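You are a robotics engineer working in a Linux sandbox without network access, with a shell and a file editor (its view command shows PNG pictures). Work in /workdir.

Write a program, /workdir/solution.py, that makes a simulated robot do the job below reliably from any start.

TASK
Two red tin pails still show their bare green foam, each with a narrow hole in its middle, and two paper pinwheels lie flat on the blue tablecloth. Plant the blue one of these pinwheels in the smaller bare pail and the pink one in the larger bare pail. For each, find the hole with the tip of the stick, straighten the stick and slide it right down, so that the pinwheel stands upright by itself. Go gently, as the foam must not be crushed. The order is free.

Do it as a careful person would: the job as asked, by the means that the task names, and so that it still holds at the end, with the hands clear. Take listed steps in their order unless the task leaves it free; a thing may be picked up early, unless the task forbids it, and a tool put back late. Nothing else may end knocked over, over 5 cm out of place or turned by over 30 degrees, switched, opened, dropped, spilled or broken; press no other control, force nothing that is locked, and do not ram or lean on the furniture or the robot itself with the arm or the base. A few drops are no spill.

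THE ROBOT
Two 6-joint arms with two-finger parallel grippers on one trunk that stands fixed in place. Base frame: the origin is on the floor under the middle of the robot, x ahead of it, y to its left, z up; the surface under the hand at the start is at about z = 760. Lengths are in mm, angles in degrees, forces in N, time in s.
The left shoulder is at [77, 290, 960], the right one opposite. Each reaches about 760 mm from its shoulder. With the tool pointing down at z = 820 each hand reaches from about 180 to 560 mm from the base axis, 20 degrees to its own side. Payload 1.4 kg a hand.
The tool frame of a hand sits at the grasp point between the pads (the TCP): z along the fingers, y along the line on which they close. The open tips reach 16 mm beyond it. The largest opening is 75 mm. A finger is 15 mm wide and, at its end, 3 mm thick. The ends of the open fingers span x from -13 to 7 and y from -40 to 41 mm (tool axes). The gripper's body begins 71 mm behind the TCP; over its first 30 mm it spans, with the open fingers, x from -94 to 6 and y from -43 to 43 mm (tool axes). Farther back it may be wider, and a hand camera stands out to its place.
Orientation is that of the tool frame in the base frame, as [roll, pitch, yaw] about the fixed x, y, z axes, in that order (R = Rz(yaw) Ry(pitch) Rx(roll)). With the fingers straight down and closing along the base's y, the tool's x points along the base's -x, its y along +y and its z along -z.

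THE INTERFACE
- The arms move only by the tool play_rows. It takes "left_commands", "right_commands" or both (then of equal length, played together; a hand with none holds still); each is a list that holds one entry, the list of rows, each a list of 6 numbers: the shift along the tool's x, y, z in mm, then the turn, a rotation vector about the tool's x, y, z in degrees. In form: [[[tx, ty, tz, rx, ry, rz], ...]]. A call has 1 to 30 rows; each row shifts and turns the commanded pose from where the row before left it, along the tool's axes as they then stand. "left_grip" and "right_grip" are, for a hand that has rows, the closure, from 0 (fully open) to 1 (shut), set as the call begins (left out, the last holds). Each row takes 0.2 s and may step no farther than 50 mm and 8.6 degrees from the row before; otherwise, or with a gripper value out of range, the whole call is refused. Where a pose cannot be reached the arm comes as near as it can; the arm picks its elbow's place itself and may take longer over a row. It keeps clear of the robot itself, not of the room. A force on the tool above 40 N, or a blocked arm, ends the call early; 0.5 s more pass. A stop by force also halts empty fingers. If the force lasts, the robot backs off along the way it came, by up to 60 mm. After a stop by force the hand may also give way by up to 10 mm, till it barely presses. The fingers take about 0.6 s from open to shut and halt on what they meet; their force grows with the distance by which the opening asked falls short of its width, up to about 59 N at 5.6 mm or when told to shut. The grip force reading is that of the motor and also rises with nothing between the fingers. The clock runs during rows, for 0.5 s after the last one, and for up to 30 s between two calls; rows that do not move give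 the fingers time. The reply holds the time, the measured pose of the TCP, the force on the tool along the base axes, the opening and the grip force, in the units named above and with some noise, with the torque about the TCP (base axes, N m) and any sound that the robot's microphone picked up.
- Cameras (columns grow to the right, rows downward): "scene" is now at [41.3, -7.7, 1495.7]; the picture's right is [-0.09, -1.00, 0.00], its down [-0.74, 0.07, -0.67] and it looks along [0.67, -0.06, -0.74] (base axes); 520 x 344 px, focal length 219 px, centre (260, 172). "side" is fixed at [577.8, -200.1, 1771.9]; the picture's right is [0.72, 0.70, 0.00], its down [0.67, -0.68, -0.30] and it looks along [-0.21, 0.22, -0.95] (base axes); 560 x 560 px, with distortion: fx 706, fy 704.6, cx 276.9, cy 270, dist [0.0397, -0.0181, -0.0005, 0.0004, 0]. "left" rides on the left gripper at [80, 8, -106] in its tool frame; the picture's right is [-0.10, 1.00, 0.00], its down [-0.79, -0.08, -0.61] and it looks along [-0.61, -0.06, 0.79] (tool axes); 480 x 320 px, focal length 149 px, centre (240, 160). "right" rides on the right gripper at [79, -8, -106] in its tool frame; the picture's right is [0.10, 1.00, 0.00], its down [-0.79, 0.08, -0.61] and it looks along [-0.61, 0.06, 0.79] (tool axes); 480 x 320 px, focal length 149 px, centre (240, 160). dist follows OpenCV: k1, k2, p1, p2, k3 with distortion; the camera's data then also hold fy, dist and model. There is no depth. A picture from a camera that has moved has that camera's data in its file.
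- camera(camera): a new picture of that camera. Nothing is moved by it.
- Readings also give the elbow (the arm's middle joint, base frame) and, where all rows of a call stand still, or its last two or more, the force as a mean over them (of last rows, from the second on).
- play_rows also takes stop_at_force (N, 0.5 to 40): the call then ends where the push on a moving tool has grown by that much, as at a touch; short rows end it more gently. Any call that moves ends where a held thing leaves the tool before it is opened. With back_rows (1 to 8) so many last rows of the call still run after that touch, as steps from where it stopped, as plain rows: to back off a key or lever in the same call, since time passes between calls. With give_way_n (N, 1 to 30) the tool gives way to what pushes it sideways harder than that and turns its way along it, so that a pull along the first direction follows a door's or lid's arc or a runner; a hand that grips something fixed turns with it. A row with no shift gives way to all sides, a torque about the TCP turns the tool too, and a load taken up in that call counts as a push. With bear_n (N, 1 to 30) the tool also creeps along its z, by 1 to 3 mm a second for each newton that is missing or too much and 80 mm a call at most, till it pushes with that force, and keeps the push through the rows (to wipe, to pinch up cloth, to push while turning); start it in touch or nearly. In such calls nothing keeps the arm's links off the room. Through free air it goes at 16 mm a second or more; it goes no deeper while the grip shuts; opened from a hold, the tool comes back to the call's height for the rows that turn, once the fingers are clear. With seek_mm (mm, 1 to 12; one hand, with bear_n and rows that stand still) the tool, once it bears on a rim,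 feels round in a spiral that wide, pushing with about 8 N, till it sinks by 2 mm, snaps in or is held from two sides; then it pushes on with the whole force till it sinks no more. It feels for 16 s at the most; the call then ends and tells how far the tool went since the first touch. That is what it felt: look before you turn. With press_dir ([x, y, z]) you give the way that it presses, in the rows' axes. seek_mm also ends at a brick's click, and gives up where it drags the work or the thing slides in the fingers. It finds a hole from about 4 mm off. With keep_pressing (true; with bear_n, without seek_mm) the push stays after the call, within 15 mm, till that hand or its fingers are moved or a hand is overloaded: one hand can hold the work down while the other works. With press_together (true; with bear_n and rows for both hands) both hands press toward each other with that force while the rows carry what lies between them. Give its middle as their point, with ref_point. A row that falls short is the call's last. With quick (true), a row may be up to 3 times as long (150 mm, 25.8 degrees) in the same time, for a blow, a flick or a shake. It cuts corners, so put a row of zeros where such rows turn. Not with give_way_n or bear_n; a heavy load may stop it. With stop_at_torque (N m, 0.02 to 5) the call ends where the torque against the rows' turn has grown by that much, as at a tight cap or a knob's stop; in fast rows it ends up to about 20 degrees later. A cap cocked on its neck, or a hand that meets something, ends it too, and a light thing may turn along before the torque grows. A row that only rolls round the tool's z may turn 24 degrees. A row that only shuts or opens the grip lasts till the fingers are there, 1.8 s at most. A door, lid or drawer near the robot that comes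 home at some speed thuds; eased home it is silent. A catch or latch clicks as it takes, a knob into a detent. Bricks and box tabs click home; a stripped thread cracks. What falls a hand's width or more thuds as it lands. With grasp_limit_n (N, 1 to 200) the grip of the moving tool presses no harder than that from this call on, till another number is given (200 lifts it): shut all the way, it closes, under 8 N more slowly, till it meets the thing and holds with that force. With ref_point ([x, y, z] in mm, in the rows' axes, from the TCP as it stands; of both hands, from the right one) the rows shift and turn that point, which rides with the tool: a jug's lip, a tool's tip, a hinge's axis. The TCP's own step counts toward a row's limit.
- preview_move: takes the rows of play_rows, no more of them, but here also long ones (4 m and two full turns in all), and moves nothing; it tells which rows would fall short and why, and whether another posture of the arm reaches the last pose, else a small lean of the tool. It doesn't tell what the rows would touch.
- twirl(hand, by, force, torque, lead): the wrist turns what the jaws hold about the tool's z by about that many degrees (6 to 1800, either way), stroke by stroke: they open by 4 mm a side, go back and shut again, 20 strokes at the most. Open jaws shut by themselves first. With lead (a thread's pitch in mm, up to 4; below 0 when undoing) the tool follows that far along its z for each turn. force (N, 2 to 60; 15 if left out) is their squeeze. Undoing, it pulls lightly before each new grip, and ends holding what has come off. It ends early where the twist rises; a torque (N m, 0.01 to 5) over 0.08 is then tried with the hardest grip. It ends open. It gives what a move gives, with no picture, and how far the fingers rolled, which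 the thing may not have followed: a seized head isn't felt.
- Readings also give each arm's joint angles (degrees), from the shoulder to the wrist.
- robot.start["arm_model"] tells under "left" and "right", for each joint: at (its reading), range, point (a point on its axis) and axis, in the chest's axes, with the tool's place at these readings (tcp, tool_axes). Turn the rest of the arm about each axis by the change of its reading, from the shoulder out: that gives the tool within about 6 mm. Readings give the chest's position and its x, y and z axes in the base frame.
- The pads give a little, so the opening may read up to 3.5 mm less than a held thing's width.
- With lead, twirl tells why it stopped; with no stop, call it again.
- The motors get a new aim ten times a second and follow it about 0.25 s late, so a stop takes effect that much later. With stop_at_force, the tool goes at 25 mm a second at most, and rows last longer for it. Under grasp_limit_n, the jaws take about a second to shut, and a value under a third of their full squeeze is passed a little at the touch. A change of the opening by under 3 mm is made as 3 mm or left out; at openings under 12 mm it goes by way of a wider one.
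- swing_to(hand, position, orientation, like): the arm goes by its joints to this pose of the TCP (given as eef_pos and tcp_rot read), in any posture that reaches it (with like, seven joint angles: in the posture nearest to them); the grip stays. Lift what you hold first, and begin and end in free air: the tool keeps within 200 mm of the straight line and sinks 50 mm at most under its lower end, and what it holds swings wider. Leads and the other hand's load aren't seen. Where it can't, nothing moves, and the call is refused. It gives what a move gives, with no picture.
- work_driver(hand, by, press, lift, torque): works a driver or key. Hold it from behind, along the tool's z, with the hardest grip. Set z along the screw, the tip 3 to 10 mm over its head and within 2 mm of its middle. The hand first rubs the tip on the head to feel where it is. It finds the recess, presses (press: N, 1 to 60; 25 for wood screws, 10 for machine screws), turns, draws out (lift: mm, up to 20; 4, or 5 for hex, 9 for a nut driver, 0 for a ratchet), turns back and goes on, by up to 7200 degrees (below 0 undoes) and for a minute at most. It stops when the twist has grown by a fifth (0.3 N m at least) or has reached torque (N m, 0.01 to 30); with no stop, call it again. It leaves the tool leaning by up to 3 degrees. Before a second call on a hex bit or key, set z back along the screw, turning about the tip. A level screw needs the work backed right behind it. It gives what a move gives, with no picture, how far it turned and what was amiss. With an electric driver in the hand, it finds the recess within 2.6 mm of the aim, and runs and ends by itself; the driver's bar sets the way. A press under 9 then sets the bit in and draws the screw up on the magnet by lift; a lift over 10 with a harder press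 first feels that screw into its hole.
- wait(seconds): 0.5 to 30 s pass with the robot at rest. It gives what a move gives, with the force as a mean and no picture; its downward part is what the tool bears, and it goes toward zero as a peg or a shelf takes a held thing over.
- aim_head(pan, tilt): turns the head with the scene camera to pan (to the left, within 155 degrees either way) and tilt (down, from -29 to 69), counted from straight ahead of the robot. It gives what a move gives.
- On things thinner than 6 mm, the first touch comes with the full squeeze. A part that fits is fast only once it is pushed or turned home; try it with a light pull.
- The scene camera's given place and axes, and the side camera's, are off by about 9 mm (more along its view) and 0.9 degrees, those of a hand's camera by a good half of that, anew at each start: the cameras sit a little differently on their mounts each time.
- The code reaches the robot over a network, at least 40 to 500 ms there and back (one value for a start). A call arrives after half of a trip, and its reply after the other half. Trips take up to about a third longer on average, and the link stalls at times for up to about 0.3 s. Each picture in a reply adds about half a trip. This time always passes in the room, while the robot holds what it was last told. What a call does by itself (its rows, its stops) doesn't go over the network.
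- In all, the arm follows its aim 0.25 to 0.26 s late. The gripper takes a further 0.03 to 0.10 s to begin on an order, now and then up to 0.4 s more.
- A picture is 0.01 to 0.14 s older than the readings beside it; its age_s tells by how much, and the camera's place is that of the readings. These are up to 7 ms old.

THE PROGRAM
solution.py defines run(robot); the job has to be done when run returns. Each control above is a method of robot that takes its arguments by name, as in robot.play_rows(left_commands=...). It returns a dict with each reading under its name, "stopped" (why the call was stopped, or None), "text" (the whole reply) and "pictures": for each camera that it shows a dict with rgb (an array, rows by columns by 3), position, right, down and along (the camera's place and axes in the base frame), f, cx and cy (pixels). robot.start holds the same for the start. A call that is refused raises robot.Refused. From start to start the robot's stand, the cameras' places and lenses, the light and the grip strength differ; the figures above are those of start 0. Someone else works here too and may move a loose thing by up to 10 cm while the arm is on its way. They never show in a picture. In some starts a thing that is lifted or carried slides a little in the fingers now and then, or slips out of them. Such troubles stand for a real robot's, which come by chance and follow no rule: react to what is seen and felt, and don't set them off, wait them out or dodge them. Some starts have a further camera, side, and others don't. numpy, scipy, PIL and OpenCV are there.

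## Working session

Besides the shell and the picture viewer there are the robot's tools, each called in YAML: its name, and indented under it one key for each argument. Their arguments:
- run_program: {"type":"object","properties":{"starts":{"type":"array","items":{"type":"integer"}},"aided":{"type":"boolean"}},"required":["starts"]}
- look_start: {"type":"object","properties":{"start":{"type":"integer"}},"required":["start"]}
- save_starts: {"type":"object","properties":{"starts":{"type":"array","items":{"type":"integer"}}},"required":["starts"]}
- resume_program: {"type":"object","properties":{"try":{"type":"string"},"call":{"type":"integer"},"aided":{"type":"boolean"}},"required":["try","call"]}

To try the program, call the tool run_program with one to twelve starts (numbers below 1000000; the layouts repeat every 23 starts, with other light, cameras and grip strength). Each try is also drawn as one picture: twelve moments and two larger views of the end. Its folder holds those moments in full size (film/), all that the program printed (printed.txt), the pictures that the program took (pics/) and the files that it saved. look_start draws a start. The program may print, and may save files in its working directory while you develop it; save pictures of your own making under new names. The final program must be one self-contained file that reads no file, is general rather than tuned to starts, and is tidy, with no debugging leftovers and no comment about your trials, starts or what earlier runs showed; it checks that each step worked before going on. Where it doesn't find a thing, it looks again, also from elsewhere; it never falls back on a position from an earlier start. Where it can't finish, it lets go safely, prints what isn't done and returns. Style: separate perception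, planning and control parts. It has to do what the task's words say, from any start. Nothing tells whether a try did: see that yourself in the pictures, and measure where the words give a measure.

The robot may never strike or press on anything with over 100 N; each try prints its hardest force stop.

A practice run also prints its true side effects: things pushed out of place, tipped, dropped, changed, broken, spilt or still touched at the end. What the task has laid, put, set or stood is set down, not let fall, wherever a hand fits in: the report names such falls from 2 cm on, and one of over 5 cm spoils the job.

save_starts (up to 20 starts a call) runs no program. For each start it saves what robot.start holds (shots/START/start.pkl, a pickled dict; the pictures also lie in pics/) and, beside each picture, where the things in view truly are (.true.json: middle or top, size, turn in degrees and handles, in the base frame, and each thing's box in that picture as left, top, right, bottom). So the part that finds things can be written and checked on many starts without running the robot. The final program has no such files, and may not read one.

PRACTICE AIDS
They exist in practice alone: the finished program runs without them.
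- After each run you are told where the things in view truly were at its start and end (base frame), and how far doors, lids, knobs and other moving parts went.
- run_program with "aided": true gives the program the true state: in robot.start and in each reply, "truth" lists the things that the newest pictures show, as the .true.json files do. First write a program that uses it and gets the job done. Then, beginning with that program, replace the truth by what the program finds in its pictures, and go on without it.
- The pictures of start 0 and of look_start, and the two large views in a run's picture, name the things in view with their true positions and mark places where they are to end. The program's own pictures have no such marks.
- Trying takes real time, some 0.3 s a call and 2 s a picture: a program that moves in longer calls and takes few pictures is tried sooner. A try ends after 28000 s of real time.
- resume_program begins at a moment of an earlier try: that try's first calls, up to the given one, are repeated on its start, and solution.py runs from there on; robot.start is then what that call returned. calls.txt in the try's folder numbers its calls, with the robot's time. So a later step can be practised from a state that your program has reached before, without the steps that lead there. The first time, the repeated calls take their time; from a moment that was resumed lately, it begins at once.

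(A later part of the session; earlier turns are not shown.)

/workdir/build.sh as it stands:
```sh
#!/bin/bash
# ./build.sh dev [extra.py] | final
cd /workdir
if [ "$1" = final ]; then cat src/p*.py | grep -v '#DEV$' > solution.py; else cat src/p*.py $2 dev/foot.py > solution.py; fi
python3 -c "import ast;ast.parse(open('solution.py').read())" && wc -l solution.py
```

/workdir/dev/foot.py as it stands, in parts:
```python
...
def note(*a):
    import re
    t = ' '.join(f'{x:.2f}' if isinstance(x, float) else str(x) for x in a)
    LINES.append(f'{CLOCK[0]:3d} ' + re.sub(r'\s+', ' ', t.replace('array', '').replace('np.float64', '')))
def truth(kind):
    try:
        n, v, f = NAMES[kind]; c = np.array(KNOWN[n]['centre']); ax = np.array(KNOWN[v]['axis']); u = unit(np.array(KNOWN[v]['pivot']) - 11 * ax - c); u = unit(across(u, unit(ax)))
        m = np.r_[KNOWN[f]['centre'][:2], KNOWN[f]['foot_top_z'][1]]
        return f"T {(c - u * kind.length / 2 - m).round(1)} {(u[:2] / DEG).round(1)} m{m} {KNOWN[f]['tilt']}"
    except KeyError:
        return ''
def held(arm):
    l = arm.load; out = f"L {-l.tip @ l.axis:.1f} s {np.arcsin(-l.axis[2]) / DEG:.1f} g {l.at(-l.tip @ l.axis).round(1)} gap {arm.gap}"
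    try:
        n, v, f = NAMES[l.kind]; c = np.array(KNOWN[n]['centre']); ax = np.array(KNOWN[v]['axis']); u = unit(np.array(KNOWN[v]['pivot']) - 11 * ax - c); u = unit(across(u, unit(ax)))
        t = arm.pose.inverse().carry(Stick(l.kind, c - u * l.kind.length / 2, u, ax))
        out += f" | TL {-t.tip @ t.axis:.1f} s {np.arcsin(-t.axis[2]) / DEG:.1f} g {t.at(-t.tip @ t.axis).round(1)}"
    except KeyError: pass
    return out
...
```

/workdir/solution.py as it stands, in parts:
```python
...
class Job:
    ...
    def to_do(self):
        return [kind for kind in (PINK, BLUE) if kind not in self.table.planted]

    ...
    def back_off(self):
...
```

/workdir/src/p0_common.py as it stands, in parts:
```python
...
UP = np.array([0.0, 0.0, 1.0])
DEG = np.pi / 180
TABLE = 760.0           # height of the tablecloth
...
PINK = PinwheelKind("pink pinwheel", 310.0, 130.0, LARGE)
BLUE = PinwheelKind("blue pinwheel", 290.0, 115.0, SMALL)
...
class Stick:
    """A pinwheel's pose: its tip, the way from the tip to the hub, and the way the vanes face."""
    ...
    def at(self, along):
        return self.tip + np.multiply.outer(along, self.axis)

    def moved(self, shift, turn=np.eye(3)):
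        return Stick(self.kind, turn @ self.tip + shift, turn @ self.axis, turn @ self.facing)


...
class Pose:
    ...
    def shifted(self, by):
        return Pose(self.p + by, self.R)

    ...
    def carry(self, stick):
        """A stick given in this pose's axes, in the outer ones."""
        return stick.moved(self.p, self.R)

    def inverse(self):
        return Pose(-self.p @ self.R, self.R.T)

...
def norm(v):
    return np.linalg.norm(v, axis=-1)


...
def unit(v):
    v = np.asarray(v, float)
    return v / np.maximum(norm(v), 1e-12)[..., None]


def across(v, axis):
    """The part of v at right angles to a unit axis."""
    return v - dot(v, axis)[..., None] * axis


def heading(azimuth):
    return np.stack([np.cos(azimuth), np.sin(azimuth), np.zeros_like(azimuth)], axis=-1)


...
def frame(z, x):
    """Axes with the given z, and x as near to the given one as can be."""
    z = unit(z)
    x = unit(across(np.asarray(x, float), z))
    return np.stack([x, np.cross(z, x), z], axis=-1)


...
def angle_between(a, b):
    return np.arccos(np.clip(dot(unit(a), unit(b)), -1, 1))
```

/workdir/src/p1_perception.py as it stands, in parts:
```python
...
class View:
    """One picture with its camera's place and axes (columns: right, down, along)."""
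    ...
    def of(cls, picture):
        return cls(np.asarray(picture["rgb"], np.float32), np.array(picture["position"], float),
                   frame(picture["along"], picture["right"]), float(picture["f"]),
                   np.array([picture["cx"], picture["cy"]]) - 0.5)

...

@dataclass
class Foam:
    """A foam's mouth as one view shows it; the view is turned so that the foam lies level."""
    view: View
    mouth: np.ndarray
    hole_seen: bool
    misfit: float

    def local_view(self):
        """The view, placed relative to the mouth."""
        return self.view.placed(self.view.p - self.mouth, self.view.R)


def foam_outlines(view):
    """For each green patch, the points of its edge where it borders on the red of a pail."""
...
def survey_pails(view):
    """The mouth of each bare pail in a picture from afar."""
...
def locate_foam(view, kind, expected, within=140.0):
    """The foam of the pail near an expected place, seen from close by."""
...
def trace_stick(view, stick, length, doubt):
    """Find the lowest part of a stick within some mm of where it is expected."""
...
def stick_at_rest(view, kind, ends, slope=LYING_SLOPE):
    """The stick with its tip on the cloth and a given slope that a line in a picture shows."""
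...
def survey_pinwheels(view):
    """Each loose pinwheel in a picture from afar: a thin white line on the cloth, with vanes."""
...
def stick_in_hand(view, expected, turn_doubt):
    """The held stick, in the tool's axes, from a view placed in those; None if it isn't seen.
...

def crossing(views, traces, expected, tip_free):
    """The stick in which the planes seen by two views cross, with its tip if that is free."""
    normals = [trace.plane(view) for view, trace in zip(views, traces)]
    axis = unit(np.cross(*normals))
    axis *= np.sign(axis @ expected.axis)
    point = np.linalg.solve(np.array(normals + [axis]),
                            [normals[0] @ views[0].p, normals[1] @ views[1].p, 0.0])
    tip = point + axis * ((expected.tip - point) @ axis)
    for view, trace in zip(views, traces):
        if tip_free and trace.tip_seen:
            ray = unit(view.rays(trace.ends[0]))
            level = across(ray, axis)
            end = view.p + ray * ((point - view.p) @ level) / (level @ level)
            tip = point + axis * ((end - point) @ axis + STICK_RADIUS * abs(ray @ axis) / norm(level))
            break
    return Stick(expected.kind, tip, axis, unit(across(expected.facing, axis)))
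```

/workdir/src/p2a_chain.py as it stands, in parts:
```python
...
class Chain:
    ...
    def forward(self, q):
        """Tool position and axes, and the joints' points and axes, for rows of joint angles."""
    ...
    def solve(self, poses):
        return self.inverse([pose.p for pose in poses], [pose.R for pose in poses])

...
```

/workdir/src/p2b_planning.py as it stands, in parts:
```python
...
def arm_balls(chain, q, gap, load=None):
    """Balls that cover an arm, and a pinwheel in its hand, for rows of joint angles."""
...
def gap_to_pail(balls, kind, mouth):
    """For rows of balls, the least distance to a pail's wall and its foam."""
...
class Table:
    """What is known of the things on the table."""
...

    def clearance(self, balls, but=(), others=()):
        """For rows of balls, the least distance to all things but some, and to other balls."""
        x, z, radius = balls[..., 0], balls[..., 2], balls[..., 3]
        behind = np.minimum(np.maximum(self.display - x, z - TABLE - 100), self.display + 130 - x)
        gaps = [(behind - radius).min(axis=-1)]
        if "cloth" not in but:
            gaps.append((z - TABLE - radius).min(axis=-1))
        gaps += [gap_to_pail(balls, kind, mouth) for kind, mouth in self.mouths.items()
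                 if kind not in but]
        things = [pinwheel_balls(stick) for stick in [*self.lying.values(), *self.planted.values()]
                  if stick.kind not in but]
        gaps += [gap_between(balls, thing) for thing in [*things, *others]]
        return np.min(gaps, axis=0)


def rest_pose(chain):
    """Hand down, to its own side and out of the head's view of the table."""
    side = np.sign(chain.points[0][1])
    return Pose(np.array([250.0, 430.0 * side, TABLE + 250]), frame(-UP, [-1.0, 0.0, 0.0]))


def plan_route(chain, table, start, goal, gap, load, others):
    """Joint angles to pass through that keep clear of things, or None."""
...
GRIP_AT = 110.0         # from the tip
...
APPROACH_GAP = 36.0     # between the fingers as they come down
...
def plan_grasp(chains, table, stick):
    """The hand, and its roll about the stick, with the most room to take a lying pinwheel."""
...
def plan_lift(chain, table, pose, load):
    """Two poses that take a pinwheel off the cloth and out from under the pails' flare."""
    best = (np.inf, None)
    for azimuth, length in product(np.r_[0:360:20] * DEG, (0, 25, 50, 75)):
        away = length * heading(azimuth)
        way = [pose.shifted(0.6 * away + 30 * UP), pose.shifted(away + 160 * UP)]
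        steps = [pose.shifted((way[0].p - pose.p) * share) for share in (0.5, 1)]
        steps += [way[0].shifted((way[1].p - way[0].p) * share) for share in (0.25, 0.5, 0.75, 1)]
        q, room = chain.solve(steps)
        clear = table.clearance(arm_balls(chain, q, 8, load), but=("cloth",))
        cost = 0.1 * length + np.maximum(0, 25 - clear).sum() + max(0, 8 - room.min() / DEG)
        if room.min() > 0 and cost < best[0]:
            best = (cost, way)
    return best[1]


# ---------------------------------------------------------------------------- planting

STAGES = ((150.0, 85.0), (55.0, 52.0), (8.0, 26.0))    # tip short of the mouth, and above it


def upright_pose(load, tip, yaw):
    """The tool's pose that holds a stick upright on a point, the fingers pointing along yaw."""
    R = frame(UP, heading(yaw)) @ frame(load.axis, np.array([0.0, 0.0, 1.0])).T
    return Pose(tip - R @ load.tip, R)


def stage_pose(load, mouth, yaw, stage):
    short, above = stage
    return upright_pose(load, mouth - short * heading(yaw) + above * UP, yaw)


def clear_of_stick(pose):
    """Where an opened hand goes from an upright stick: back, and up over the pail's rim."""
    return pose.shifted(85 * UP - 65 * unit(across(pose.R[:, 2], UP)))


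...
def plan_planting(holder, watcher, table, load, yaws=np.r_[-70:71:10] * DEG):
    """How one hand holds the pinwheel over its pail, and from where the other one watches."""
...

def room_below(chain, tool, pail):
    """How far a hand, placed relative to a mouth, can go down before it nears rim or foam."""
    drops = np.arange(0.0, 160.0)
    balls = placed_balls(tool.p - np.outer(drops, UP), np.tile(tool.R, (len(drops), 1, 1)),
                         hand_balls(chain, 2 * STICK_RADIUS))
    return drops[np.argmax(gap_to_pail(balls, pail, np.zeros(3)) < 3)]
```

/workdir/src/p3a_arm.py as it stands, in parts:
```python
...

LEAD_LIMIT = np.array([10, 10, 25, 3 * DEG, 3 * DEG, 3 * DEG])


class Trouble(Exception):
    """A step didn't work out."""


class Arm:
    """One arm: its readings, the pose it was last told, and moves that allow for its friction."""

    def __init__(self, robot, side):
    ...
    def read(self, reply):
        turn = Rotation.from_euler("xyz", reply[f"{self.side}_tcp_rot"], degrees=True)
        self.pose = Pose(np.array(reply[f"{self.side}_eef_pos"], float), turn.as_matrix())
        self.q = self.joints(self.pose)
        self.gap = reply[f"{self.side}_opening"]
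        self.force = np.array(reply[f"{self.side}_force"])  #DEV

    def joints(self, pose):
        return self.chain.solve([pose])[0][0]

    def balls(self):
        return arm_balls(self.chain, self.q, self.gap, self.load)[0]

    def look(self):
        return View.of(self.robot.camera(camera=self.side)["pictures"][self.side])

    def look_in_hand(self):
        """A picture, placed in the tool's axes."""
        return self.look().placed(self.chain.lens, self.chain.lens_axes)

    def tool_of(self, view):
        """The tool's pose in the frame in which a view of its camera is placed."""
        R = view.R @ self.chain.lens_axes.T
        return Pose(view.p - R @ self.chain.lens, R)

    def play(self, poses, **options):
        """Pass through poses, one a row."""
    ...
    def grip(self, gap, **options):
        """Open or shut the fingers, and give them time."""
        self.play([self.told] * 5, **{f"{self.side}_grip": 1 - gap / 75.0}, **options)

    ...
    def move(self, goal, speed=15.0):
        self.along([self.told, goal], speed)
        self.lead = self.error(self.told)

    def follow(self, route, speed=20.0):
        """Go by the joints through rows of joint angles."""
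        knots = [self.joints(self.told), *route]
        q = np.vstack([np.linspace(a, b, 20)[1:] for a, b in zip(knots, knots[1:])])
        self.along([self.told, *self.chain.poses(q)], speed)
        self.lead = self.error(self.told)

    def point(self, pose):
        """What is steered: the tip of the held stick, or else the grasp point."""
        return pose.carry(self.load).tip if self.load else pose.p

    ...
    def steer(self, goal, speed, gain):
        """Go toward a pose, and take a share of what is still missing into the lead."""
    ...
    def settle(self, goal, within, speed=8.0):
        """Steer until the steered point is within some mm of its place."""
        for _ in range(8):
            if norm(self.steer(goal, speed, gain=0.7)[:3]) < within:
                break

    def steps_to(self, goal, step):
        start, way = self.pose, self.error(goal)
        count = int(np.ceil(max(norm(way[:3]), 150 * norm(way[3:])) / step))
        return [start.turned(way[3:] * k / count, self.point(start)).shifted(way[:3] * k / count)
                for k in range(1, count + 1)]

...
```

```bash
cd /workdir && grep -E 'ENTER|TEXT' runs/021_start0/notes.txt | cut -c1-200 | sort -k4,5 -s; rm -rf runs/021_start0/pics; du -sh runs; df -h . | tail -1
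```

```text
117 ENTER 1 0 0 False [ 0.4 -0.2 0.7] [ 1.8 -0.1 0.4] [3.3 0.2 0. ] | [ 6.81 -0.86 -1.01] T [ 4.1 -0.6 -0.8] [-2.6 1.3] m[531. 89. 871.] 0
255 ENTER 5 0 0 False [0.2 0.4 0.3] [ 1.3 0.3 -0.2] [ 3. 0.2 -0.2] | [ 6.67 -0.41 -1.51] T [ 6.6 -1.1 -0.8] [-2.8 1.1] m[528. 89. 871.] 0
393 ENTER 9 0 0 False [0.5 0.9 2.1] [ 0.6 0.4 -0. ] [ 1.8 0. -0.2] | [ 7.12 -0.41 -1.16] T [ 4.5 -0.3 -0.8] [-2.8 1.2] m[527. 89. 871.] 0
532 ENTER 13 0 0 False [ 0.7 -0.2 1.6] [ 1. -0.5 -0.2] [ 2.2 -0.1 -0.2] | [ 8.19 -1.13 -1.76] T [ 5. -1. -0.7] [-3.3 1.5] m[529. 86. 871.] 0
670 ENTER 17 0 0 False [ 0.1 -0.2 1.2] [ 0.6 -0.5 -0.5] [ 1.6 -0.2 -0.8] | [ 7.28 -0.74 -1.98] T [ 4.9 -2. -0.7] [-3.3 1.5] m[529. 87. 871.] 0
808 ENTER 21 0 0 False [0.2 0.1 1.8] [ 1. 0.4 -0.2] [ 2.1 -1.1 -0.1] | [ 8.2 -1.86 -1.62] T [ 4.9 -3.3 -0.7] [-2.9 1.9] m[527. 87. 871.] 0
949 ENTER 25 0 0 False [-0. -0. 2.2] [ 0.6 0.2 -0.1] [ 2.2 -0.2 0.1] | [ 9.34 -0.52 -1.71] T [ 5. -1. -0.6] [-3.7 1.1] m[532. 84. 871.] 0
1087 ENTER 29 0 0 False [1.1 0.8 1. ] [ 1.9 0.4 -0.2] [ 3.4 0.2 -0.3] | [ 8.77 -0.6 -1.85] T [ 5.5 -1.5 -0.7] [-3.5 1.3] m[529. 86. 871.] 0
 81 ENTER 0 4 0.70 True [-0.2 -0.3 2.6] [-0.7 -0.3 0.8] [-0.9 -0.4 -2.3] | [-0.77 -0.34 -7.89] T [ 0.3 -0.2 -7.5] [ 4.7 -0.7] m[530. 90. 872.] 0
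219 ENTER 4 4 0.70 False [-0.6 1. 1.4] [ 0.2 0.3 -0.4] [ 1.7 0.8 -0.5] | [ 5.39 0.29 -1.78] T [ 5.7 -0.2 -0.9] [1.6 0.1] m[526. 90. 871.] 0
356 ENTER 8 4 0.70 True [-0.7 -0.1 2. ] [-0.9 0.1 -0.2] [-0. -0.1 -3.8] | [-0.11 0.07 -8.24] T [ 0.8 0.3 -8.8] [ 2.7 -0.5] m[524. 90. 872.] 0
496 ENTER 12 4 0.70 False [0.3 0.2 2.4] [ 0.9 -0.1 0.7] [ 1.8 -0.3 0.5] | [ 6.75 -1.95 -1.01] T [ 6.5 -3.5 -1. ] [1.3 0.5] m[525. 88. 871.] 0
634 ENTER 16 4 0.70 False [-1.2 0.3 1.9] [ 0.2 -0.3 0.4] [1.2 0.1 0.4] | [ 7.47 -0.92 -1.59] T [ 8.1 -3. -1. ] [0.7 0.7] m[525. 88. 871.] 0
770 ENTER 20 4 0.70 True [-0.8 0.1 2.7] [-0.4 0.1 0.4] [-0.3 0. -1.6] | [-0.53 0.35 -7.99] T [ 0.7 0.2 -8.8] [ 2.7 -0.5] m[524. 89. 872.] 0
912 ENTER 24 4 0.70 False [-0.9 -0.3 0.3] [ 0.1 -0.3 0.1] [ 1.1 -0.9 -0.4] | [ 6.55 -2.43 -1.42] T [ 4.9 -3.2 -0.9] [1.1 1.2] m[527. 86. 871.] 0
1049 ENTER 28 4 0.70 True [-0.8 0.3 2.8] [-0.7 -0.1 -0. ] [-0.6 -0.1 -2.4] | [-0.63 -0.08 -6.81] T [ 0.6 0.1 -7.9] [ 2.4 -0. ] m[525. 87. 872.] 0
184 ENTER 3 4 1.50 False [-1.2 0.1 1.6] [-0.8 0.3 0.1] [ 0.7 -0.3 0. ] | [ 5.4 -1.53 -1.3 ] T [ 4.9 -4.3 -0.9] [1.9 0.5] m[526. 90. 871.] 0
321 ENTER 7 4 1.50 True [-2.3 0.3 0.9] [-1.2 0.4 0.9] [-1. 0.4 -0.4] | [-0.8 0.15 -6.51] T [ 1.4 0.9 -7.7] [ 3.2 -0.7] m[524. 90. 873.] 0
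459 ENTER 11 4 1.50 True [-1.1 -0.3 2.2] [-1. -0.6 0.5] [-1.4 -0.6 -2.3] | [-0.82 -0.21 -8.15] T [ 0.9 0.5 -8.9] [ 2.2 -0.9] m[527. 88. 872.] 0
596 ENTER 15 4 1.50 True [-2.1 0.3 0.5] [-1.2 -0.1 0.1] [ 0. 0.3 -0.1] | [-0.18 -0.13 -6.65] T [-1.5 0.2 -7.7] [ 3.5 -0.4] m[526. 88. 872.] 0
735 ENTER 19 4 1.50 True [-1.1 0.4 1.7] [-1.5 0.2 -0. ] [-1.7 0.4 -1.9] | [-0.96 0.4 -6.41] T [-0.5 -0.9 -6.6] [ 3.9 -0. ] m[524. 88. 872.] 0
874 ENTER 23 4 1.50 True [-1.5 -0.5 0.8] [-0.6 -0.1 -0.4] [-0.7 0.2 -3. ] | [-0.89 -0.47 -8.12] T [-0.5 -0.8 -8.8] [ 2.8 -0.4] m[525. 88. 872.] 0
1014 ENTER 27 4 1.50 True [-1.3 -0.2 2.5] [-1. 0. 1.4] [-1.3 -0.8 -0.4] | [-0.9 -0.01 -7.28] T [-0.7 0.1 -7.7] [ 3.6 -0.4] m[526. 86. 872.] 0
1155 ENTER 31 4 1.50 True [-1.5 0.4 -0.2] [-0.7 -0.1 -0.7] [-0.6 -0.1 -4.7] | [-0.72 -0.55 -6.52] T [ 0.1 -0.4 -6.9] [ 2.2 -0.2] m[528. 85. 872.] 0
149 ENTER 2 8 0.70 True [-0.4 -0.2 2.3] [-0.9 -0. 0.5] [-0.1 -0.3 -2.1] | [-0.93 -0.18 -6.72] T [-0.8 -0.6 -7.5] [ 7.7 -1.6] m[529. 90. 872.] 0
288 ENTER 6 8 0.70 True [-0.5 0.3 0.8] [-0.3 0.2 -1.3] [-0.6 -0.1 -3.4] | [-0.89 -0.15 -7.18] T [-1.7 -0.4 -8.1] [ 8.8 -1.3] m[526. 90. 872.] 0
427 ENTER 10 8 0.70 False [-0.1 0.8 2. ] [0.6 0.8 0.8] [ 1.4 1. -0.1] | [ 4.68 -1.51 -1.21] T [ 3.4 -0.3 -0.9] [ 6.9 -1. ] m[527. 88. 871.] 0
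563 ENTER 14 8 0.70 True [-0.8 0.5 2.4] [-1. -0.8 0.7] [-0.6 -0.4 -1.1] | [-0.99 0.24 -6.34] T [-0.6 0.4 -7.2] [ 8.4 -2. ] m[525. 88. 872.] 0
702 ENTER 18 8 0.70 True [-0.2 -0.4 2.3] [-0.8 -0.2 -0.2] [-0.3 -0.2 -2.2] | [-0.71 -0.19 -6.97] T [-2.1 -0.3 -8.4] [ 8.2 -1.4] m[527. 87. 872.] 0
840 ENTER 22 8 0.70 True [-0.4 0.1 2.9] [-0.4 0.2 -0.2] [-1. 0.1 -1.9] | [-1.12 0.02 -6.75] T [-1.5 -0.8 -7.4] [ 8. -1.6] m[525. 88. 872.] 0
981 ENTER 26 8 0.70 True [ 0.2 -0. 2.8] [-0.5 0.1 0.2] [-0.3 -0.1 -3.2] | [-0.9 -0.23 -7.67] T [-1.2 0.8 -8.5] [ 7.8 -1.8] m[526. 85. 872.] 0
1122 ENTER 30 8 0.70 False [-0.6 0.3 2.6] [0.3 0.2 0.8] [ 1.1 -0.5 0.1] | [ 5.39 -2.83 -2.13] T [-0.2 -1.5 -1.7] [ 7.5 -0.6] m[529. 85. 871.] 0
1.1G	runs
/dev/vda        252G  2.5G   79G   4% /
```

```bash
cd /workdir && cp -r src /tmp/src_bak_021 && python3 - <<'EOF'
import re
s=open('src/p3a_arm.py').read()
i=s.index("    def steps_to(")
s=s[:i]+'''    def touch_down(self, goal, step=3.5):
        """Go toward a pose in short steps, and ease off where something holds the hand up."""
        start, way = self.pose, self.error(goal)
        count = int(np.ceil(max(norm(way[:3]), 150 * norm(way[3:])) / step))
        for share in np.arange(1, count + 1) / count:
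            pose = start.turned(share * way[3:], self.point(start)).shifted(share * way[:3])
            height = self.point(self.pose)[2]
            error = self.steer(pose, step / 1.5, np.array([0.4, 0.4, 0, 0.1, 0.1, 0.1]))
            if height - self.point(self.pose)[2] > 0.6 * step:
                self.lead[2] += 0.25 * error[2]
            elif -error[2] > 3:
                self.settle(self.pose.shifted(3.5 * UP), within=1.2, speed=3)
                return

    def outward(self):
        """The level direction of the plane in which the arm bends."""
        way = unit(np.cross(self.chain.forward(self.q)[3][0, 1], UP))
        return way * np.sign(way @ (self.pose.p - self.chain.points[0]))

    def lag(self):
        """How far the steered point is above where it was told to be; a measure of the push."""
        return self.point(self.pose)[2] - self.point(self.told)[2]

    def creep(self, goal, step, turn_gain=0.0):
        """Go down (or up) to a goal's height, steering sideways; stops short if held up.

        The steps all go one way, which keeps the joints' friction, and so the error, steady.
        """
        while (error := self.error(goal))[2] / step > 0.5 and abs(self.lag()) < LAG_LIMIT:
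            turned = self.told.turned(turn_gain * error[3:], self.point(self.told))
            self.play([turned.shifted(np.r_[0.45 * error[:2], step])])
            note(' steer ', self.side, self.error(goal)[:3], self.error(goal)[3:] / DEG, 'lag', self.lag(), self.force)  #DEV
            if self.load and self.gap < EMPTY_GAP:
                raise Trouble(f"the {self.load.kind.name} has left the fingers")
        self.lead = self.error(self.told)


'''
s=s.replace('''3 * DEG])

''','''3 * DEG])
LAG_LIMIT = 24.0        # friction alone makes a good third of it; the rest is a push of some 5 N
EMPTY_GAP = 3.0         # shut fingers that are nearer than this hold nothing

''',1)
open('src/p3a_arm.py','w').write(s)

s=open('src/p2b_planning.py').read()
s=s.replace('''# ---------------------------------------------------------------------------- planting
''','''def plan_set_down(chain, table, load, former):
    """The tool's pose that lays a held pinwheel on the cloth again, near where it lay, or None."""
    R = frame(former.axis, former.facing) @ frame(load.axis, load.facing).T
    best = (np.inf, None)
    for x, y in product(np.r_[-80:81:20], repeat=2):
        pose = Pose(former.tip + [x, y, 0] - R @ load.tip, R)
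        q, room = chain.solve([pose.shifted(above * UP) for above in (0, 50, 100, 150)])
        clear = table.clearance(arm_balls(chain, q, APPROACH_GAP, load), but=("cloth",)).min()
        cost = 0.15 * np.hypot(x, y) + max(0, 30 - clear)
        if room.min() > 2 * DEG and clear > 0 and cost < best[0]:
            best = (cost, pose)
    return best[1]


# ---------------------------------------------------------------------------- planting
''')
s=s.replace('''and above it

''','''and above it
ENTRY_LEAN = 6 * DEG    # of the stick, away from the arm, so that the tip's edge dips in first
# A tip that rests on the foam slides away from the arm, so it is aimed short.  Try by try: how far
# short of the mouth, and how far aside.
ENTRY_AIMS = ((2.0, 0.0), (2.0, 0.0), (2.6, 0.7), (2.6, -0.7), (1.2, 0.0), (3.5, 0.0),
              (2.0, 1.4), (2.0, -1.4))
LAST_DROP = 16.0        # the stick may be let go this far above the hole's bottom at the most

''',1)
s=s.replace('''def room_below(chain, tool, pail):
    """How far a hand, placed relative to a mouth, can go down before it nears rim or foam."""
    drops = np.arange(0.0, 160.0)
''','''def depth_in_reach(chain, load):
    """How deep a held stick can go into its hole before the hand nears the rim or the foam."""
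    tool, pail = upright_pose(load, np.zeros(3), 0.0), load.kind.pail
    drops = np.arange(0.0, 160.0)
''').replace("return drops[np.argmax(gap_to_pail(balls, pail, np.zeros(3)) < 3)]","return min(drops[np.argmax(gap_to_pail(balls, pail, np.zeros(3)) < 3)], pail.hole_depth)")
s=s.replace('''    best = (np.inf, None)
    for azimuth, length in''','''    best = (np.inf, [pose.shifted(30 * UP), pose.shifted(160 * UP)])
    for azimuth, length in''')
open('src/p2b_planning.py','w').write(s)
EOF
cat > src/p3b_job.py <<'EOF'
class Job:
    """The steps of the job, each with its check, and what is done when one doesn't work out."""

    def __init__(self, robot):
        self.robot = robot
        self.arms = {side: Arm(robot, side) for side in ("left", "right")}
        self.table = Table()
        self.to_do = [PINK, BLUE]
        self.former = None      # how the held pinwheel lay

    def other(self, arm):
        return self.arms["left" if arm.side == "right" else "right"]

    def holder(self):
        return next((arm for arm in self.arms.values() if arm.load), None)

    # ------------------------------------------------------------------------ getting about

    def travel(self, arm, q):
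        route = plan_route(arm.chain, self.table, arm.q, q, arm.gap, arm.load,
                           [self.other(arm).balls()])
        if route is None:
            raise Trouble(f"the {arm.side} arm has no clear way")
        arm.follow(route)

    def park(self):
        """Take the empty hands out of the way."""
        for arm in self.arms.values():
            pose = rest_pose(arm.chain)
            if not arm.load and norm(arm.told.p - pose.p) > 20:
                self.travel(arm, arm.joints(pose))

    def survey(self, kinds):
        """Find the pails and some loose pinwheels with the head."""
        mouths, lying = {}, {}
        for pan, tilt in ((0, 55), (20, 62), (-20, 62), (0, 42), (45, 55), (-45, 55)):
            self.robot.aim_head(pan=pan, tilt=tilt)
            view = View.of(self.robot.camera(camera="scene")["pictures"]["scene"])
            mouths = {**survey_pails(view), **mouths}
            lying = {**survey_pinwheels(view), **lying}
            if all(kind in lying and kind.pail in mouths for kind in kinds):
                break
        self.table.update(mouths, {kind: lying[kind] for kind in kinds if kind in lying})
        note('survey', {k.name: m for k, m in mouths.items()}, {k.name: (s.tip, s.axis) for k, s in lying.items()})  #DEV

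    # ------------------------------------------------------------------------ picking up

    def find_stick(self, arm, expected, doubt, hidden=0.0):
        """A lying stick, whose tip may be some way beyond where it is expected."""
        view = arm.look()
        trace = trace_stick(view, expected.moved(-hidden * expected.axis), 130 + hidden, doubt)
        if trace is None or not trace.tip_seen or trace.cover < 0.35:
            raise Trouble(f"the {expected.kind.name} isn't where it was")
        seen = stick_at_rest(view, expected.kind, trace.ends)
        off = seen.at(GRIP_AT) - expected.at(GRIP_AT)
        note('stick', seen.tip - expected.tip, trace.cover)  #DEV
        if norm(across(off, expected.axis)) > doubt or abs(off @ expected.axis) > doubt + hidden:
            raise Trouble(f"the {expected.kind.name} has moved")
        return seen

    def choose_grasp(self, arms, lying):
        grasp = plan_grasp({arm.side: arm.chain for arm in arms}, self.table, lying)
        if grasp is None:
            raise Trouble(f"there is no room to take the {lying.kind.name}")
        note('grasp', grasp)  #DEV
        return grasp

    def pick(self, kind):
        lying = self.table.lying[kind]
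        grasp = self.choose_grasp(self.arms.values(), lying)
        arm, level = self.arms[grasp.side], unit(across(lying.axis, UP))
        arm.grip(APPROACH_GAP)
        self.travel(arm, arm.joints(grasp.pose(lying, 180).shifted(-55 * level)))
        stick = self.find_stick(arm, lying, doubt=50, hidden=50)
        unseen = (lying.tip - stick.tip) @ level
        if unseen > 25:
            lying = lying.moved(-unseen * level)
            grasp = self.choose_grasp([arm], lying)
        arm.settle(grasp.pose(stick, 75), within=2.5)
        for back, doubt in ((35, 25), (16, 15)):
            stick = self.find_stick(arm, stick, doubt)
            arm.settle(grasp.pose(stick, back), within=2.5)
        arm.touch_down(grasp.pose(stick, -7))
        arm.grip(0)
        note('shut', arm.gap, arm.pose.inverse().carry(stick).at(GRIP_AT))  #DEV
        load = stick_in_hand(arm.look_in_hand(), grasp.pose(stick).inverse().carry(stick), 2 * DEG)
        if load is None or not EMPTY_GAP < arm.gap < 10:
            arm.grip(APPROACH_GAP)
            raise Trouble(f"the fingers missed the {kind.name}")
        arm.load, self.former = load, lying
        note('LOAD', held(arm))  #DEV
        del self.table.lying[kind]
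        planned = grasp.pose(lying)
        for pose in plan_lift(arm.chain, self.table, planned, load):
            arm.move(Pose(pose.p - planned.p + stick.at(GRIP_AT), arm.told.R), speed=8)
            self.check_load(arm)
        return arm

    def check_load(self, arm):
        """See how the stick now lies in the fingers."""
        if arm.gap < EMPTY_GAP:
            raise Trouble(f"the {arm.load.kind.name} has left the fingers")
        load = stick_in_hand(arm.look_in_hand(), arm.load, 12 * DEG)
        if load is None: note('TROUBLE load not seen')  #DEV
        arm.load = load or arm.load
        note('LOAD', held(arm))  #DEV

    def set_down(self, holder):
        """Lay the held pinwheel on the cloth again."""
        pose = plan_set_down(holder.chain, self.table, holder.load, self.former)
        if pose is None:
            raise Trouble(f"there is no room to lay the {holder.load.kind.name} down")
        self.travel(holder, holder.joints(pose.shifted(150 * UP)))
        holder.settle(pose.shifted(35 * UP), within=4)
        self.table.lying[holder.load.kind] = pose.carry(holder.load)
        holder.load = None
        holder.touch_down(pose.shifted(-10 * UP))
        holder.grip(APPROACH_GAP)
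        self.back_off()

    # ------------------------------------------------------------------------ planting

    def find_foam(self, arm, pail):
        foam = locate_foam(arm.look(), pail, self.table.mouths[pail])
        if foam is None:
            raise Trouble(f"the {arm.side} hand doesn't see the {pail.name}")
        return foam

    def sight(self, holder, watched=True, doubt=15):
        """The held stick relative to the mouth of its hole, seen from one hand or from both."""
        if holder.gap < EMPTY_GAP:
            raise Trouble(f"the {holder.load.kind.name} has left the fingers")
        pail = holder.load.kind.pail
        own = self.find_foam(holder, pail).local_view()
        tool = holder.tool_of(own)
        stick = tool.carry(holder.load)
        if watched:
            views = [own, self.find_foam(self.other(holder), pail).local_view()]
            length = min(80, (tool.p - stick.tip) @ stick.axis - 15)
            traces = [trace_stick(view, stick, length, doubt) for view in views]
            if None in traces:
                raise Trouble("the stick is out of sight")
            guess = stick  #DEV
            stick = crossing(views, traces, stick)
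            holder.load = tool.inverse().carry(stick)
            note('two', stick.tip - guess.tip, [round(t.cover, 2) for t in traces], [t.tip_seen for t in traces], held(holder))  #DEV
        note('sight', stick.tip, stick.axis[:2] / DEG, truth(stick.kind))  #DEV
        return stick

    def aim(self, holder, stick, tip, axis=UP):
        """The pose that gives a sighted stick a direction, and its tip a place by the mouth."""
        pivot = holder.point(holder.pose)
        return holder.pose.turned(np.cross(stick.axis, axis), pivot).shifted(tip - stick.tip)

    def plan(self, holder, **options):
        plan = plan_planting(holder.chain, self.other(holder).chain, self.table, holder.load,
                             **options)
        if plan is None:
            raise Misheld(f"there is no room at the {holder.load.kind.pail.name}")
        return plan

    def check_hold(self, holder):
        kind = holder.load.kind
        if depth_in_reach(holder.chain, holder.load) < kind.pail.hole_depth - LAST_DROP:
            raise Misheld(f"the {kind.name} has slid in the fingers")

    def bring(self, holder):
        """Carry the stick upright to just over its hole, and set the other hand to watch."""
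        pail, watcher, table = holder.load.kind.pail, self.other(holder), self.table
        self.check_hold(holder)
        yaw = self.plan(holder).yaw
        self.travel(holder, holder.joints(stage_pose(holder.load, table.mouths[pail], yaw, STAGES[0])))
        self.check_load(holder)
        self.check_hold(holder)
        foam = self.find_foam(holder, pail)
        note('foam', foam.mouth - table.mouths[pail], yaw / DEG, holder.q / DEG)  #DEV
        shift = across(foam.mouth - table.mouths[pail], UP)
        table.mouths[pail] = table.mouths[pail] + shift
        if norm(shift) > 50:
            raise Trouble(f"the {pail.name} has moved")
        watcher.grip(0)
        self.travel(watcher, self.plan(holder, yaws=[yaw]).watch)
        for short, above in STAGES[1:]:
            stick = self.sight(holder, watched=False)
            holder.settle(self.aim(holder, stick, above * UP - short * heading(yaw)), within=4)

    def feel_for_hole(self, holder, stick):
        """Let the tip come down on the foam and slide a little; True if it sinks in."""
        mouth, out = holder.point(holder.pose) - stick.tip, holder.outward()
        for _ in range(10):
            holder.play([holder.told.shifted(-2.2 * UP)])
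            tip = holder.point(holder.pose) - mouth
            note('press', np.array([tip @ out, tip @ np.cross(UP, out), tip[2]]), 'lag', holder.lag(), holder.force)  #DEV
            if tip[2] < -6 or tip @ out > 3.5 or holder.lag() > 0.7 * LAG_LIMIT:
                break
        return tip[2] < -4.5

    def find_hole(self, holder):
        """Put the leaning stick's tip into the hole; gives the stick relative to the mouth."""
        stick = self.sight(holder, doubt=30)
        for short, aside in ENTRY_AIMS:
            if norm(stick.tip[:2]) > 35:
                raise Trouble(f"the {stick.kind.pail.name} has moved")
            self.check_hold(holder)
            out = holder.outward()
            target = aside * np.cross(UP, out) - short * out
            leaning = unit(UP + np.tan(ENTRY_LEAN) * out)
            holder.settle(self.aim(holder, stick, target + 45 * UP, leaning), within=3, speed=5)
            ...
EOF
```

```text
(no output)
```

```bash
cd /workdir && python3 - <<'EOF'
s=open('src/p3b_job.py').read()
i=s.index("    def feel_for_hole(")
s=s[:i]+'''    def feel_for_hole(self, holder, mouth):
        """Let the tip come down on the foam and slide a little; True if it sinks in."""
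        out = holder.outward()
        for _ in range(10):
            holder.play([holder.told.shifted(-2.2 * UP)])
            tip = holder.point(holder.pose) - mouth
            note('press', np.array([tip @ out, tip @ np.cross(UP, out), tip[2]]), 'lag', holder.lag(), holder.force)  #DEV
            if tip[2] < -6 or tip @ out > 3.5 or holder.lag() > 0.7 * LAG_LIMIT:
                break
        note('ENTER', tip[2] < -4.5, np.array([tip @ out, tip @ np.cross(UP, out), tip[2]]))  #DEV
        return tip[2] < -4.5

    def find_hole(self, holder):
        """Put the tip of the leaning stick into the hole; gives the last sighting."""
        seen = self.sight(holder, doubt=30)
        for short, aside in ENTRY_AIMS:
            self.check_hold(holder)
            out = holder.outward()
            target = aside * np.cross(UP, out) - short * out
            leaning = unit(UP + np.tan(ENTRY_LEAN) * out)
            holder.settle(seen.aim(target + 45 * UP, leaning), within=3, speed=5)
            for above in (22, 8):
                holder.creep(seen.aim(target + above * UP, leaning), step=-3)
                seen = self.sight(holder)
            holder.creep(seen.aim(target + 1.5 * UP, leaning), step=-3)
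            if self.feel_for_hole(holder, seen.mouth):
                return seen
            holder.move(holder.told.shifted(45 * UP), speed=5)
            seen = self.sight(holder)
        raise Trouble("the tip doesn't find the hole")

    def slide_down(self, holder, seen):
        """Straighten the stick while it goes down the hole."""
        kind = holder.load.kind
        hole = across(holder.point(holder.pose) - seen.mouth, UP)
        reach = depth_in_reach(holder.chain, holder.load)
        holder.creep(seen.aim(hole - reach * UP), step=-3.5, turn_gain=0.3)
        depth = seen.mouth[2] - holder.point(holder.pose)[2]
        self.other(holder).look(); note('SLIDE', reach, depth, holder.lag(), holder.force, truth(kind))  #DEV
        if depth < kind.pail.hole_depth - LAST_DROP - 2:
            holder.creep(seen.aim(hole + 15 * UP), step=5, turn_gain=0.3)
            raise Misheld(f"the {kind.name} doesn't go right down")

    def release(self, holder):
        kind, facing = holder.load.kind, unit(across(holder.pose.carry(holder.load).facing, UP))
        holder.grip(26)
        holder.load = None
        holder.move(clear_of_stick(holder.told), speed=8)
        foot = self.table.mouths[kind.pail] - kind.pail.hole_depth * UP
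        self.table.planted[kind] = Stick(kind, foot, UP, facing)
        stands = self.stands(kind)
        note('DONE', kind.name, stands, truth(kind))  #DEV
        if not stands:
            raise Trouble(f"the {kind.name} isn't seen to stand")
        self.to_do.remove(kind)

    def stands(self, kind):
        """Whether both hands see the stick rise upright out of the hole."""
        views = [self.find_foam(arm, kind.pail).local_view() for arm in self.arms.values()]
        upright = Stick(kind, np.zeros(3), UP, self.table.planted[kind].facing)
        traces = [trace_stick(view, upright, length=70, doubt=12) for view in views]
        if None in traces:
            return False
        stick = crossing(views, traces, upright, tip_free=False)
        note('stands', stick.tip, stick.axis / DEG, [t.cover for t in traces])  #DEV
        return norm(stick.tip[:2]) < 8 and angle_between(stick.axis, UP) < 6 * DEG

    # ------------------------------------------------------------------------ the whole job

    def back_off(self):
        """Raise the hands, and what they hold, over the pails' rims."""
        for arm in self.arms.values():
            if arm.gap < EMPTY_GAP:
                arm.load = None
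            upright = arm.load and arm.told.carry(arm.load).axis[2] > 0.7
            rise = TABLE + (195 if upright else 250) - (arm.point(arm.told) if upright else arm.told.p)[2]
            if rise > 20:
                way = UP if arm.load or arm.told.R[2, 2] > -0.7 else -arm.told.R[:, 2]
                arm.move(arm.told.shifted(min(rise, 140) * way), speed=8)

    def plant_next(self):
        holder = self.holder()
        self.park()
        self.survey([kind for kind in self.to_do if not (holder and holder.load.kind is kind)])
        if not holder:
            ready = [kind for kind in self.table.lying if kind.pail in self.table.mouths]
            if not ready:
                raise Trouble("no loose pinwheel with a bare pail is in sight")
            self.to_do.sort(key=lambda kind: kind is ready[0])     # the other one has the next turn
            holder = self.pick(ready[0])
        self.bring(holder)
        self.slide_down(holder, self.find_hole(holder))
        self.release(holder)

    def attempt(self, step, *arguments):
        """Do a step; gives what went wrong, if anything did."""
        try:
            step(*arguments)
        except (Trouble, self.robot.Refused, ValueError) as trouble:
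            note('TROUBLE', trouble if isinstance(trouble, Trouble) else traceback.format_exc()[-600:])  #DEV
            return trouble
        return None

    def work(self):
        setbacks = 0            # with the present hold
        for _ in range(12):
            trouble = self.attempt(self.plant_next)
            if not self.to_do:
                break
            if trouble:
                self.attempt(self.back_off)
            setbacks = setbacks + 1 if self.holder() else 0
            if self.holder() and (isinstance(trouble, Misheld) or setbacks > 2):
                self.attempt(self.park)
                self.attempt(self.set_down, self.holder())
        if self.holder():
            self.attempt(self.set_down, self.holder())
        self.attempt(self.park)
        for kind in self.to_do:
            print(f"Not done: the {kind.name} isn't known to stand in the {kind.pail.name}: {trouble}.")


def run(robot):
    Job(robot).work()
'''
a=s.index("    def aim(self, holder"); b=s.index("    def plan(self, holder")
s=s[:a]+s[b:]
s=s.replace('''        note('sight', stick.tip, stick.axis[:2] / DEG, truth(stick.kind))  #DEV
        return stick
''','''            if norm(stick.tip[:2]) > 40:
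                raise Trouble(f"the {pail.name} has moved")
        note('sight', stick.tip, stick.axis[:2] / DEG, truth(stick.kind))  #DEV
        return Sighting(stick, holder.pose, holder.point(holder.pose) - stick.tip)
''')
s=s.replace('''            stick = self.sight(holder, watched=False)
            holder.settle(self.aim(holder, stick, above * UP - short * heading(yaw)), within=4)''','''            seen = self.sight(holder, watched=False)
            holder.settle(seen.aim(above * UP - short * heading(yaw)), within=4)''')
open('src/p3b_job.py','w').write(s)

s=open('src/p3a_arm.py').read()
s=s.replace('''            if self.load and self.gap < EMPTY_GAP:
                raise Trouble(f"the {self.load.kind.name} has left the fingers")
''','')
s=s.replace('''    """A step didn't work out."""
''','''    """A step didn't work out."""


class Misheld(Trouble):
    """The pinwheel can't be planted as it lies in the fingers."""
''')
s=s.replace("abs(self.lag()) < LAG_LIMIT","-np.sign(step) * self.lag() < LAG_LIMIT")
open('src/p3a_arm.py','w').write(s)

s=open('src/p1_perception.py').read()
s=s.replace("def crossing(views, traces, expected, tip_free):","def crossing(views, traces, expected, tip_free=True):")
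open('src/p1_perception.py','w').write(s)

s=open('src/p2b_planning.py').read()
s=s.replace('''def upright_pose(''','''@dataclass
class Sighting:
    """A held stick as seen relative to the mouth of its hole, and what the arm read meanwhile."""
    stick: Stick
    pose: Pose
    mouth: np.ndarray       # where the arm's readings put it

    def aim(self, tip, axis=UP):
        """The tool's pose that gives the stick a direction and its tip a place by the mouth."""
        turned = self.pose.turned(np.cross(self.stick.axis, axis), self.mouth + self.stick.tip)
        return turned.shifted(tip - self.stick.tip)


def upright_pose(''',1)
s=s.replace('''    def clearance(self''','''    def update(self, mouths, lying):
        """Take in what was seen from afar; a planted pinwheel goes where its pail has gone."""
        self.lying = lying
        self.planted = {kind: stick for kind, stick in self.planted.items() if kind not in lying}
        planted = {kind.pail: kind for kind in self.planted}
        for pail, mouth in mouths.items():
            if pail in planted:
                if norm(mouth - self.mouths[pail]) < 45:
                    continue
                self.planted[planted[pail]].tip += mouth - self.mouths[pail]
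            self.mouths[pail] = mouth
        if mouths and np.isinf(self.display):
            self.display = max(mouth[0] for mouth in mouths.values()) + 120

    def clearance(self''',1)
open('src/p2b_planning.py','w').write(s)
EOF
./build.sh dev
```

```text
1498 solution.py
```

run_program:
  starts: [0,1,2,3]
  aided: true

```text
start 0: the program ran to its end; ended at 316 s after 193 calls; force stops 0; side effects: none; picture: runs/022_start0/film.png
truly, at the start (base frame, mm): small blue pinwheel middle [382.0, -240.0, 793.0], turned 5.0 degrees; small right foam hole top [550.0, -175.0, 785.0], turned -90.0 degrees; medium pink pinwheel middle [435.0, 251.0, 797.0], turned -172.0 degrees; floral foam block middle [530.0, 90.0, 818.0], turned -88.0 degrees; medium tin pail middle [530.0, 90.0, 831.0], turned -90.0 degrees; right small pinwheel vanes middle [393.0, -372.0, 790.0], turned to 7.3 degrees (shut 0.0, open 360.0); floral foam block middle [550.0, -175.0, 810.0], turned -90.0 degrees; small tin pail middle [550.0, -175.0, 823.0], turned -90.0 degrees; left medium pail handle middle [578.0, 90.0, 828.0], turned to -0.0 degrees (shut 0.0, open 276.0); left medium pinwheel vanes middle [415.0, 392.0, 793.0], turned to 9.2 degrees (shut 0.0, open 360.0); right small pail handle middle [591.0, -175.0, 827.0], turned to -0.0 degrees (shut 0.0, open 266.0)
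truly, at the end (base frame, mm): small blue pinwheel middle [551.0, -172.0, 930.0], turned 147.0 degrees; small right foam hole top [550.0, -173.0, 785.0], turned -90.0 degrees; medium pink pinwheel middle [531.0, 88.0, 940.0], turned 59.0 degrees; right small pinwheel vanes middle [567.0, -149.0, 1059.0], turned to 12.8 degrees (shut 0.0, open 360.0); side plate middle [430.0, 740.0, 770.0], turned -90.0 degrees; side plate middle [430.0, -740.0, 770.0], turned -90.0 degrees; floral foam block middle [550.0, -173.0, 810.0], turned -90.0 degrees; small tin pail middle [550.0, -175.0, 823.0], turned -90.0 degrees
truly, parts that move: right small pinwheel vanes turns from 0 (shut) to 360 (open) degrees: 7.3 at the start, 6.6 to 12.8 on the way, 12.8 at the end; left medium pail handle turns from 0 (shut) to 276 (open) degrees: -0 at the start, -0 to -0 on the way, -0 at the end; left medium pinwheel vanes turns from 0 (shut) to 360 (open) degrees: 9.2 at the start, 2.6 to 9.2 on the way, 2.6 at the end; right small pail handle turns from 0 (shut) to 266 (open) degrees: -0 at the start, -0 to -0 on the way, -0 at the end
 99 DONE pink pinwheel True T [ -0.6 0.3 -87. ] [ 0.6 -0.1] m[530. 88. 872.] 0
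190 DONE blue pinwheel True T [ -0.2 0.1 -70. ] [0.5 0.4] m[ 550. -173. 855.] 0

start 1: the program ran to its end; ended at 275 s after 200 calls; force stops 0; side effects: none; picture: runs/022_start1/film.png
truly, at the start (base frame, mm): small blue pinwheel middle [482.0, -240.0, 793.0], turned 5.0 degrees; medium pink pinwheel middle [535.0, 251.0, 797.0], turned -172.0 degrees; medium left foam hole top [630.0, 90.0, 785.0], turned -88.0 degrees; right small pinwheel vanes middle [493.0, -372.0, 790.0], turned to 7.3 degrees (shut 0.0, open 360.0); floral foam block middle [630.0, 90.0, 818.0], turned -88.0 degrees; medium tin pail middle [630.0, 90.0, 831.0], turned -90.0 degrees; left medium pinwheel vanes middle [515.0, 392.0, 793.0], turned to 9.2 degrees (shut 0.0, open 360.0); left medium pail handle middle [678.0, 90.0, 828.0], turned to -0.0 degrees (shut 0.0, open 276.0)
truly, at the end (base frame, mm): small blue pinwheel middle [651.0, -174.0, 930.0], turned 119.0 degrees; medium pink pinwheel middle [635.0, 87.0, 940.0], turned 45.0 degrees
truly, parts that move: right small pinwheel vanes turns from 0 (shut) to 360 (open) degrees: 7.3 at the start, 3.8 to 8.1 on the way, 8.1 at the end; left medium pinwheel vanes turns from 0 (shut) to 360 (open) degrees: 9.2 at the start, 9.2 to 16.2 on the way, 15.5 at the end; left medium pail handle turns from 0 (shut) to 276 (open) degrees: -0 at the start, -0 to -0 on the way, -0 at the end; right small pail handle turns from 0 (shut) to 266 (open) degrees: -0 at the start, -0 to -0 on the way, -0 at the end
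107 DONE pink pinwheel True T [ 0.9 0.1 -87. ] [ 0.4 -0.4] m[633. 88. 872.] 0
197 DONE blue pinwheel True T [ -1.3 -0.7 -70. ] [0.5 0.3] m[ 651. -174. 855.] 0

start 2: the program ran to its end; ended at 296 s after 231 calls; force stops 0; side effects: none; picture: runs/022_start2/film.png
truly, at the start (base frame, mm): small blue pinwheel middle [432.0, -240.0, 793.0], turned 5.0 degrees; medium pink pinwheel middle [485.0, 251.0, 797.0], turned -172.0 degrees; right small pinwheel vanes middle [443.0, -372.0, 790.0], turned to 7.3 degrees (shut 0.0, open 360.0); floral foam block middle [580.0, 90.0, 818.0], turned -88.0 degrees; medium tin pail middle [580.0, 90.0, 831.0], turned -90.0 degrees; left medium pinwheel vanes middle [465.0, 392.0, 793.0], turned to 9.2 degrees (shut 0.0, open 360.0); left medium pail handle middle [628.0, 90.0, 828.0], turned to -0.0 degrees (shut 0.0, open 276.0); side plate middle [480.0, -740.0, 770.0], turned -90.0 degrees
truly, at the end (base frame, mm): small blue pinwheel middle [601.0, -173.0, 930.0], turned 138.0 degrees; medium pink pinwheel middle [586.0, 89.0, 940.0], turned 43.0 degrees
truly, parts that move: right small pinwheel vanes turns from 0 (shut) to 360 (open) degrees: 7.3 at the start, 7.3 to 8.1 on the way, 8.1 at the end; left medium pinwheel vanes turns from 0 (shut) to 360 (open) degrees: 9.2 at the start, 9.2 to 17 on the way, 16.4 at the end; left medium pail handle turns from 0 (shut) to 276 (open) degrees: -0 at the start, -0 to -0 on the way, -0 at the end; right small pail handle turns from 0 (shut) to 266 (open) degrees: -0 at the start, -0 to -0 on the way, -0 at the end
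100 DONE pink pinwheel True T [ -0.4 -0.2 -87. ] [ 0.5 -0.3] m[585. 90. 872.] 0
228 DONE blue pinwheel True T [ 1. -0. -70.] [-0. 0.] m[ 600. -173. 855.] 0

start 3: the program ran to its end; ended at 401 s after 247 calls; force stops 0; side effects: none; picture: runs/022_start3/film.png
truly, at the start (base frame, mm): small blue pinwheel middle [382.0, -240.0, 793.0], turned 5.0 degrees; medium pink pinwheel middle [435.0, 251.0, 797.0], turned -172.0 degrees; floral foam block middle [530.0, 90.0, 818.0], turned -88.0 degrees; medium tin pail middle [530.0, 90.0, 831.0], turned -90.0 degrees; floral foam block middle [550.0, -175.0, 810.0], turned -90.0 degrees; small tin pail middle [550.0, -175.0, 823.0], turned -90.0 degrees; right small pinwheel vanes middle [393.0, -372.0, 790.0], turned to 7.3 degrees (shut 0.0, open 360.0); left medium pail handle middle [578.0, 90.0, 828.0], turned to -0.0 degrees (shut 0.0, open 276.0); right small pail handle middle [591.0, -175.0, 827.0], turned to -0.0 degrees (shut 0.0, open 266.0); left medium pinwheel vanes middle [415.0, 392.0, 793.0], turned to 9.2 degrees (shut 0.0, open 360.0)
truly, at the end (base frame, mm): small blue pinwheel middle [553.0, -175.0, 930.0], turned 154.0 degrees; medium pink pinwheel middle [532.0, 89.0, 940.0], turned 49.0 degrees; right small pinwheel vanes middle [565.0, -151.0, 1060.0], turned to 5.2 degrees (shut 0.0, open 360.0); side plate middle [430.0, 740.0, 770.0], turned -90.0 degrees; side plate middle [430.0, -740.0, 770.0], turned -90.0 degrees; small tin pail middle [550.0, -175.0, 823.0], turned -90.0 degrees; floral foam block middle [553.0, -176.0, 810.0], turned -88.0 degrees
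truly, parts that move: right small pinwheel vanes turns from 0 (shut) to 360 (open) degrees: 7.3 at the start, 5.1 to 7.3 on the way, 5.2 at the end; left medium pail handle turns from 0 (shut) to 276 (open) degrees: -0 at the start, -0 to -0 on the way, -0 at the end; right small pail handle turns from 0 (shut) to 266 (open) degrees: -0 at the start, -0 to -0 on the way, -0 at the end; left medium pinwheel vanes turns from 0 (shut) to 360 (open) degrees: 9.2 at the start, 6.7 to 9.2 on the way, 6.8 at the end
Not done: the blue pinwheel isn't known to stand in the smaller pail: there is no room to take the blue pinwheel.
as
110 TROUBLE the blue pinwheel isn't where it was
117 TROUBLE the blue pinwheel isn't where it was
124 TROUBLE the blue pinwheel isn't where it was
131 TROUBLE the blue pinwheel isn't where it was
138 TROUBLE the blue pinwheel isn't where it was
234 DONE blue pinwheel False T [ -0.2 1.1 -70. ] [ 0.1 -0. ] m[ 553. -176. 855.] 0
234 TROUBLE the blue pinwheel isn't seen to stand
241 TROUBLE there is no room to take the blue pinwheel
243 TROUBLE there is no room to take the blue pinwheel
245 TROUBLE there is no room to take the blue pinwheel
247 TROUBLE there is no room to take the blue pinwheel
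```

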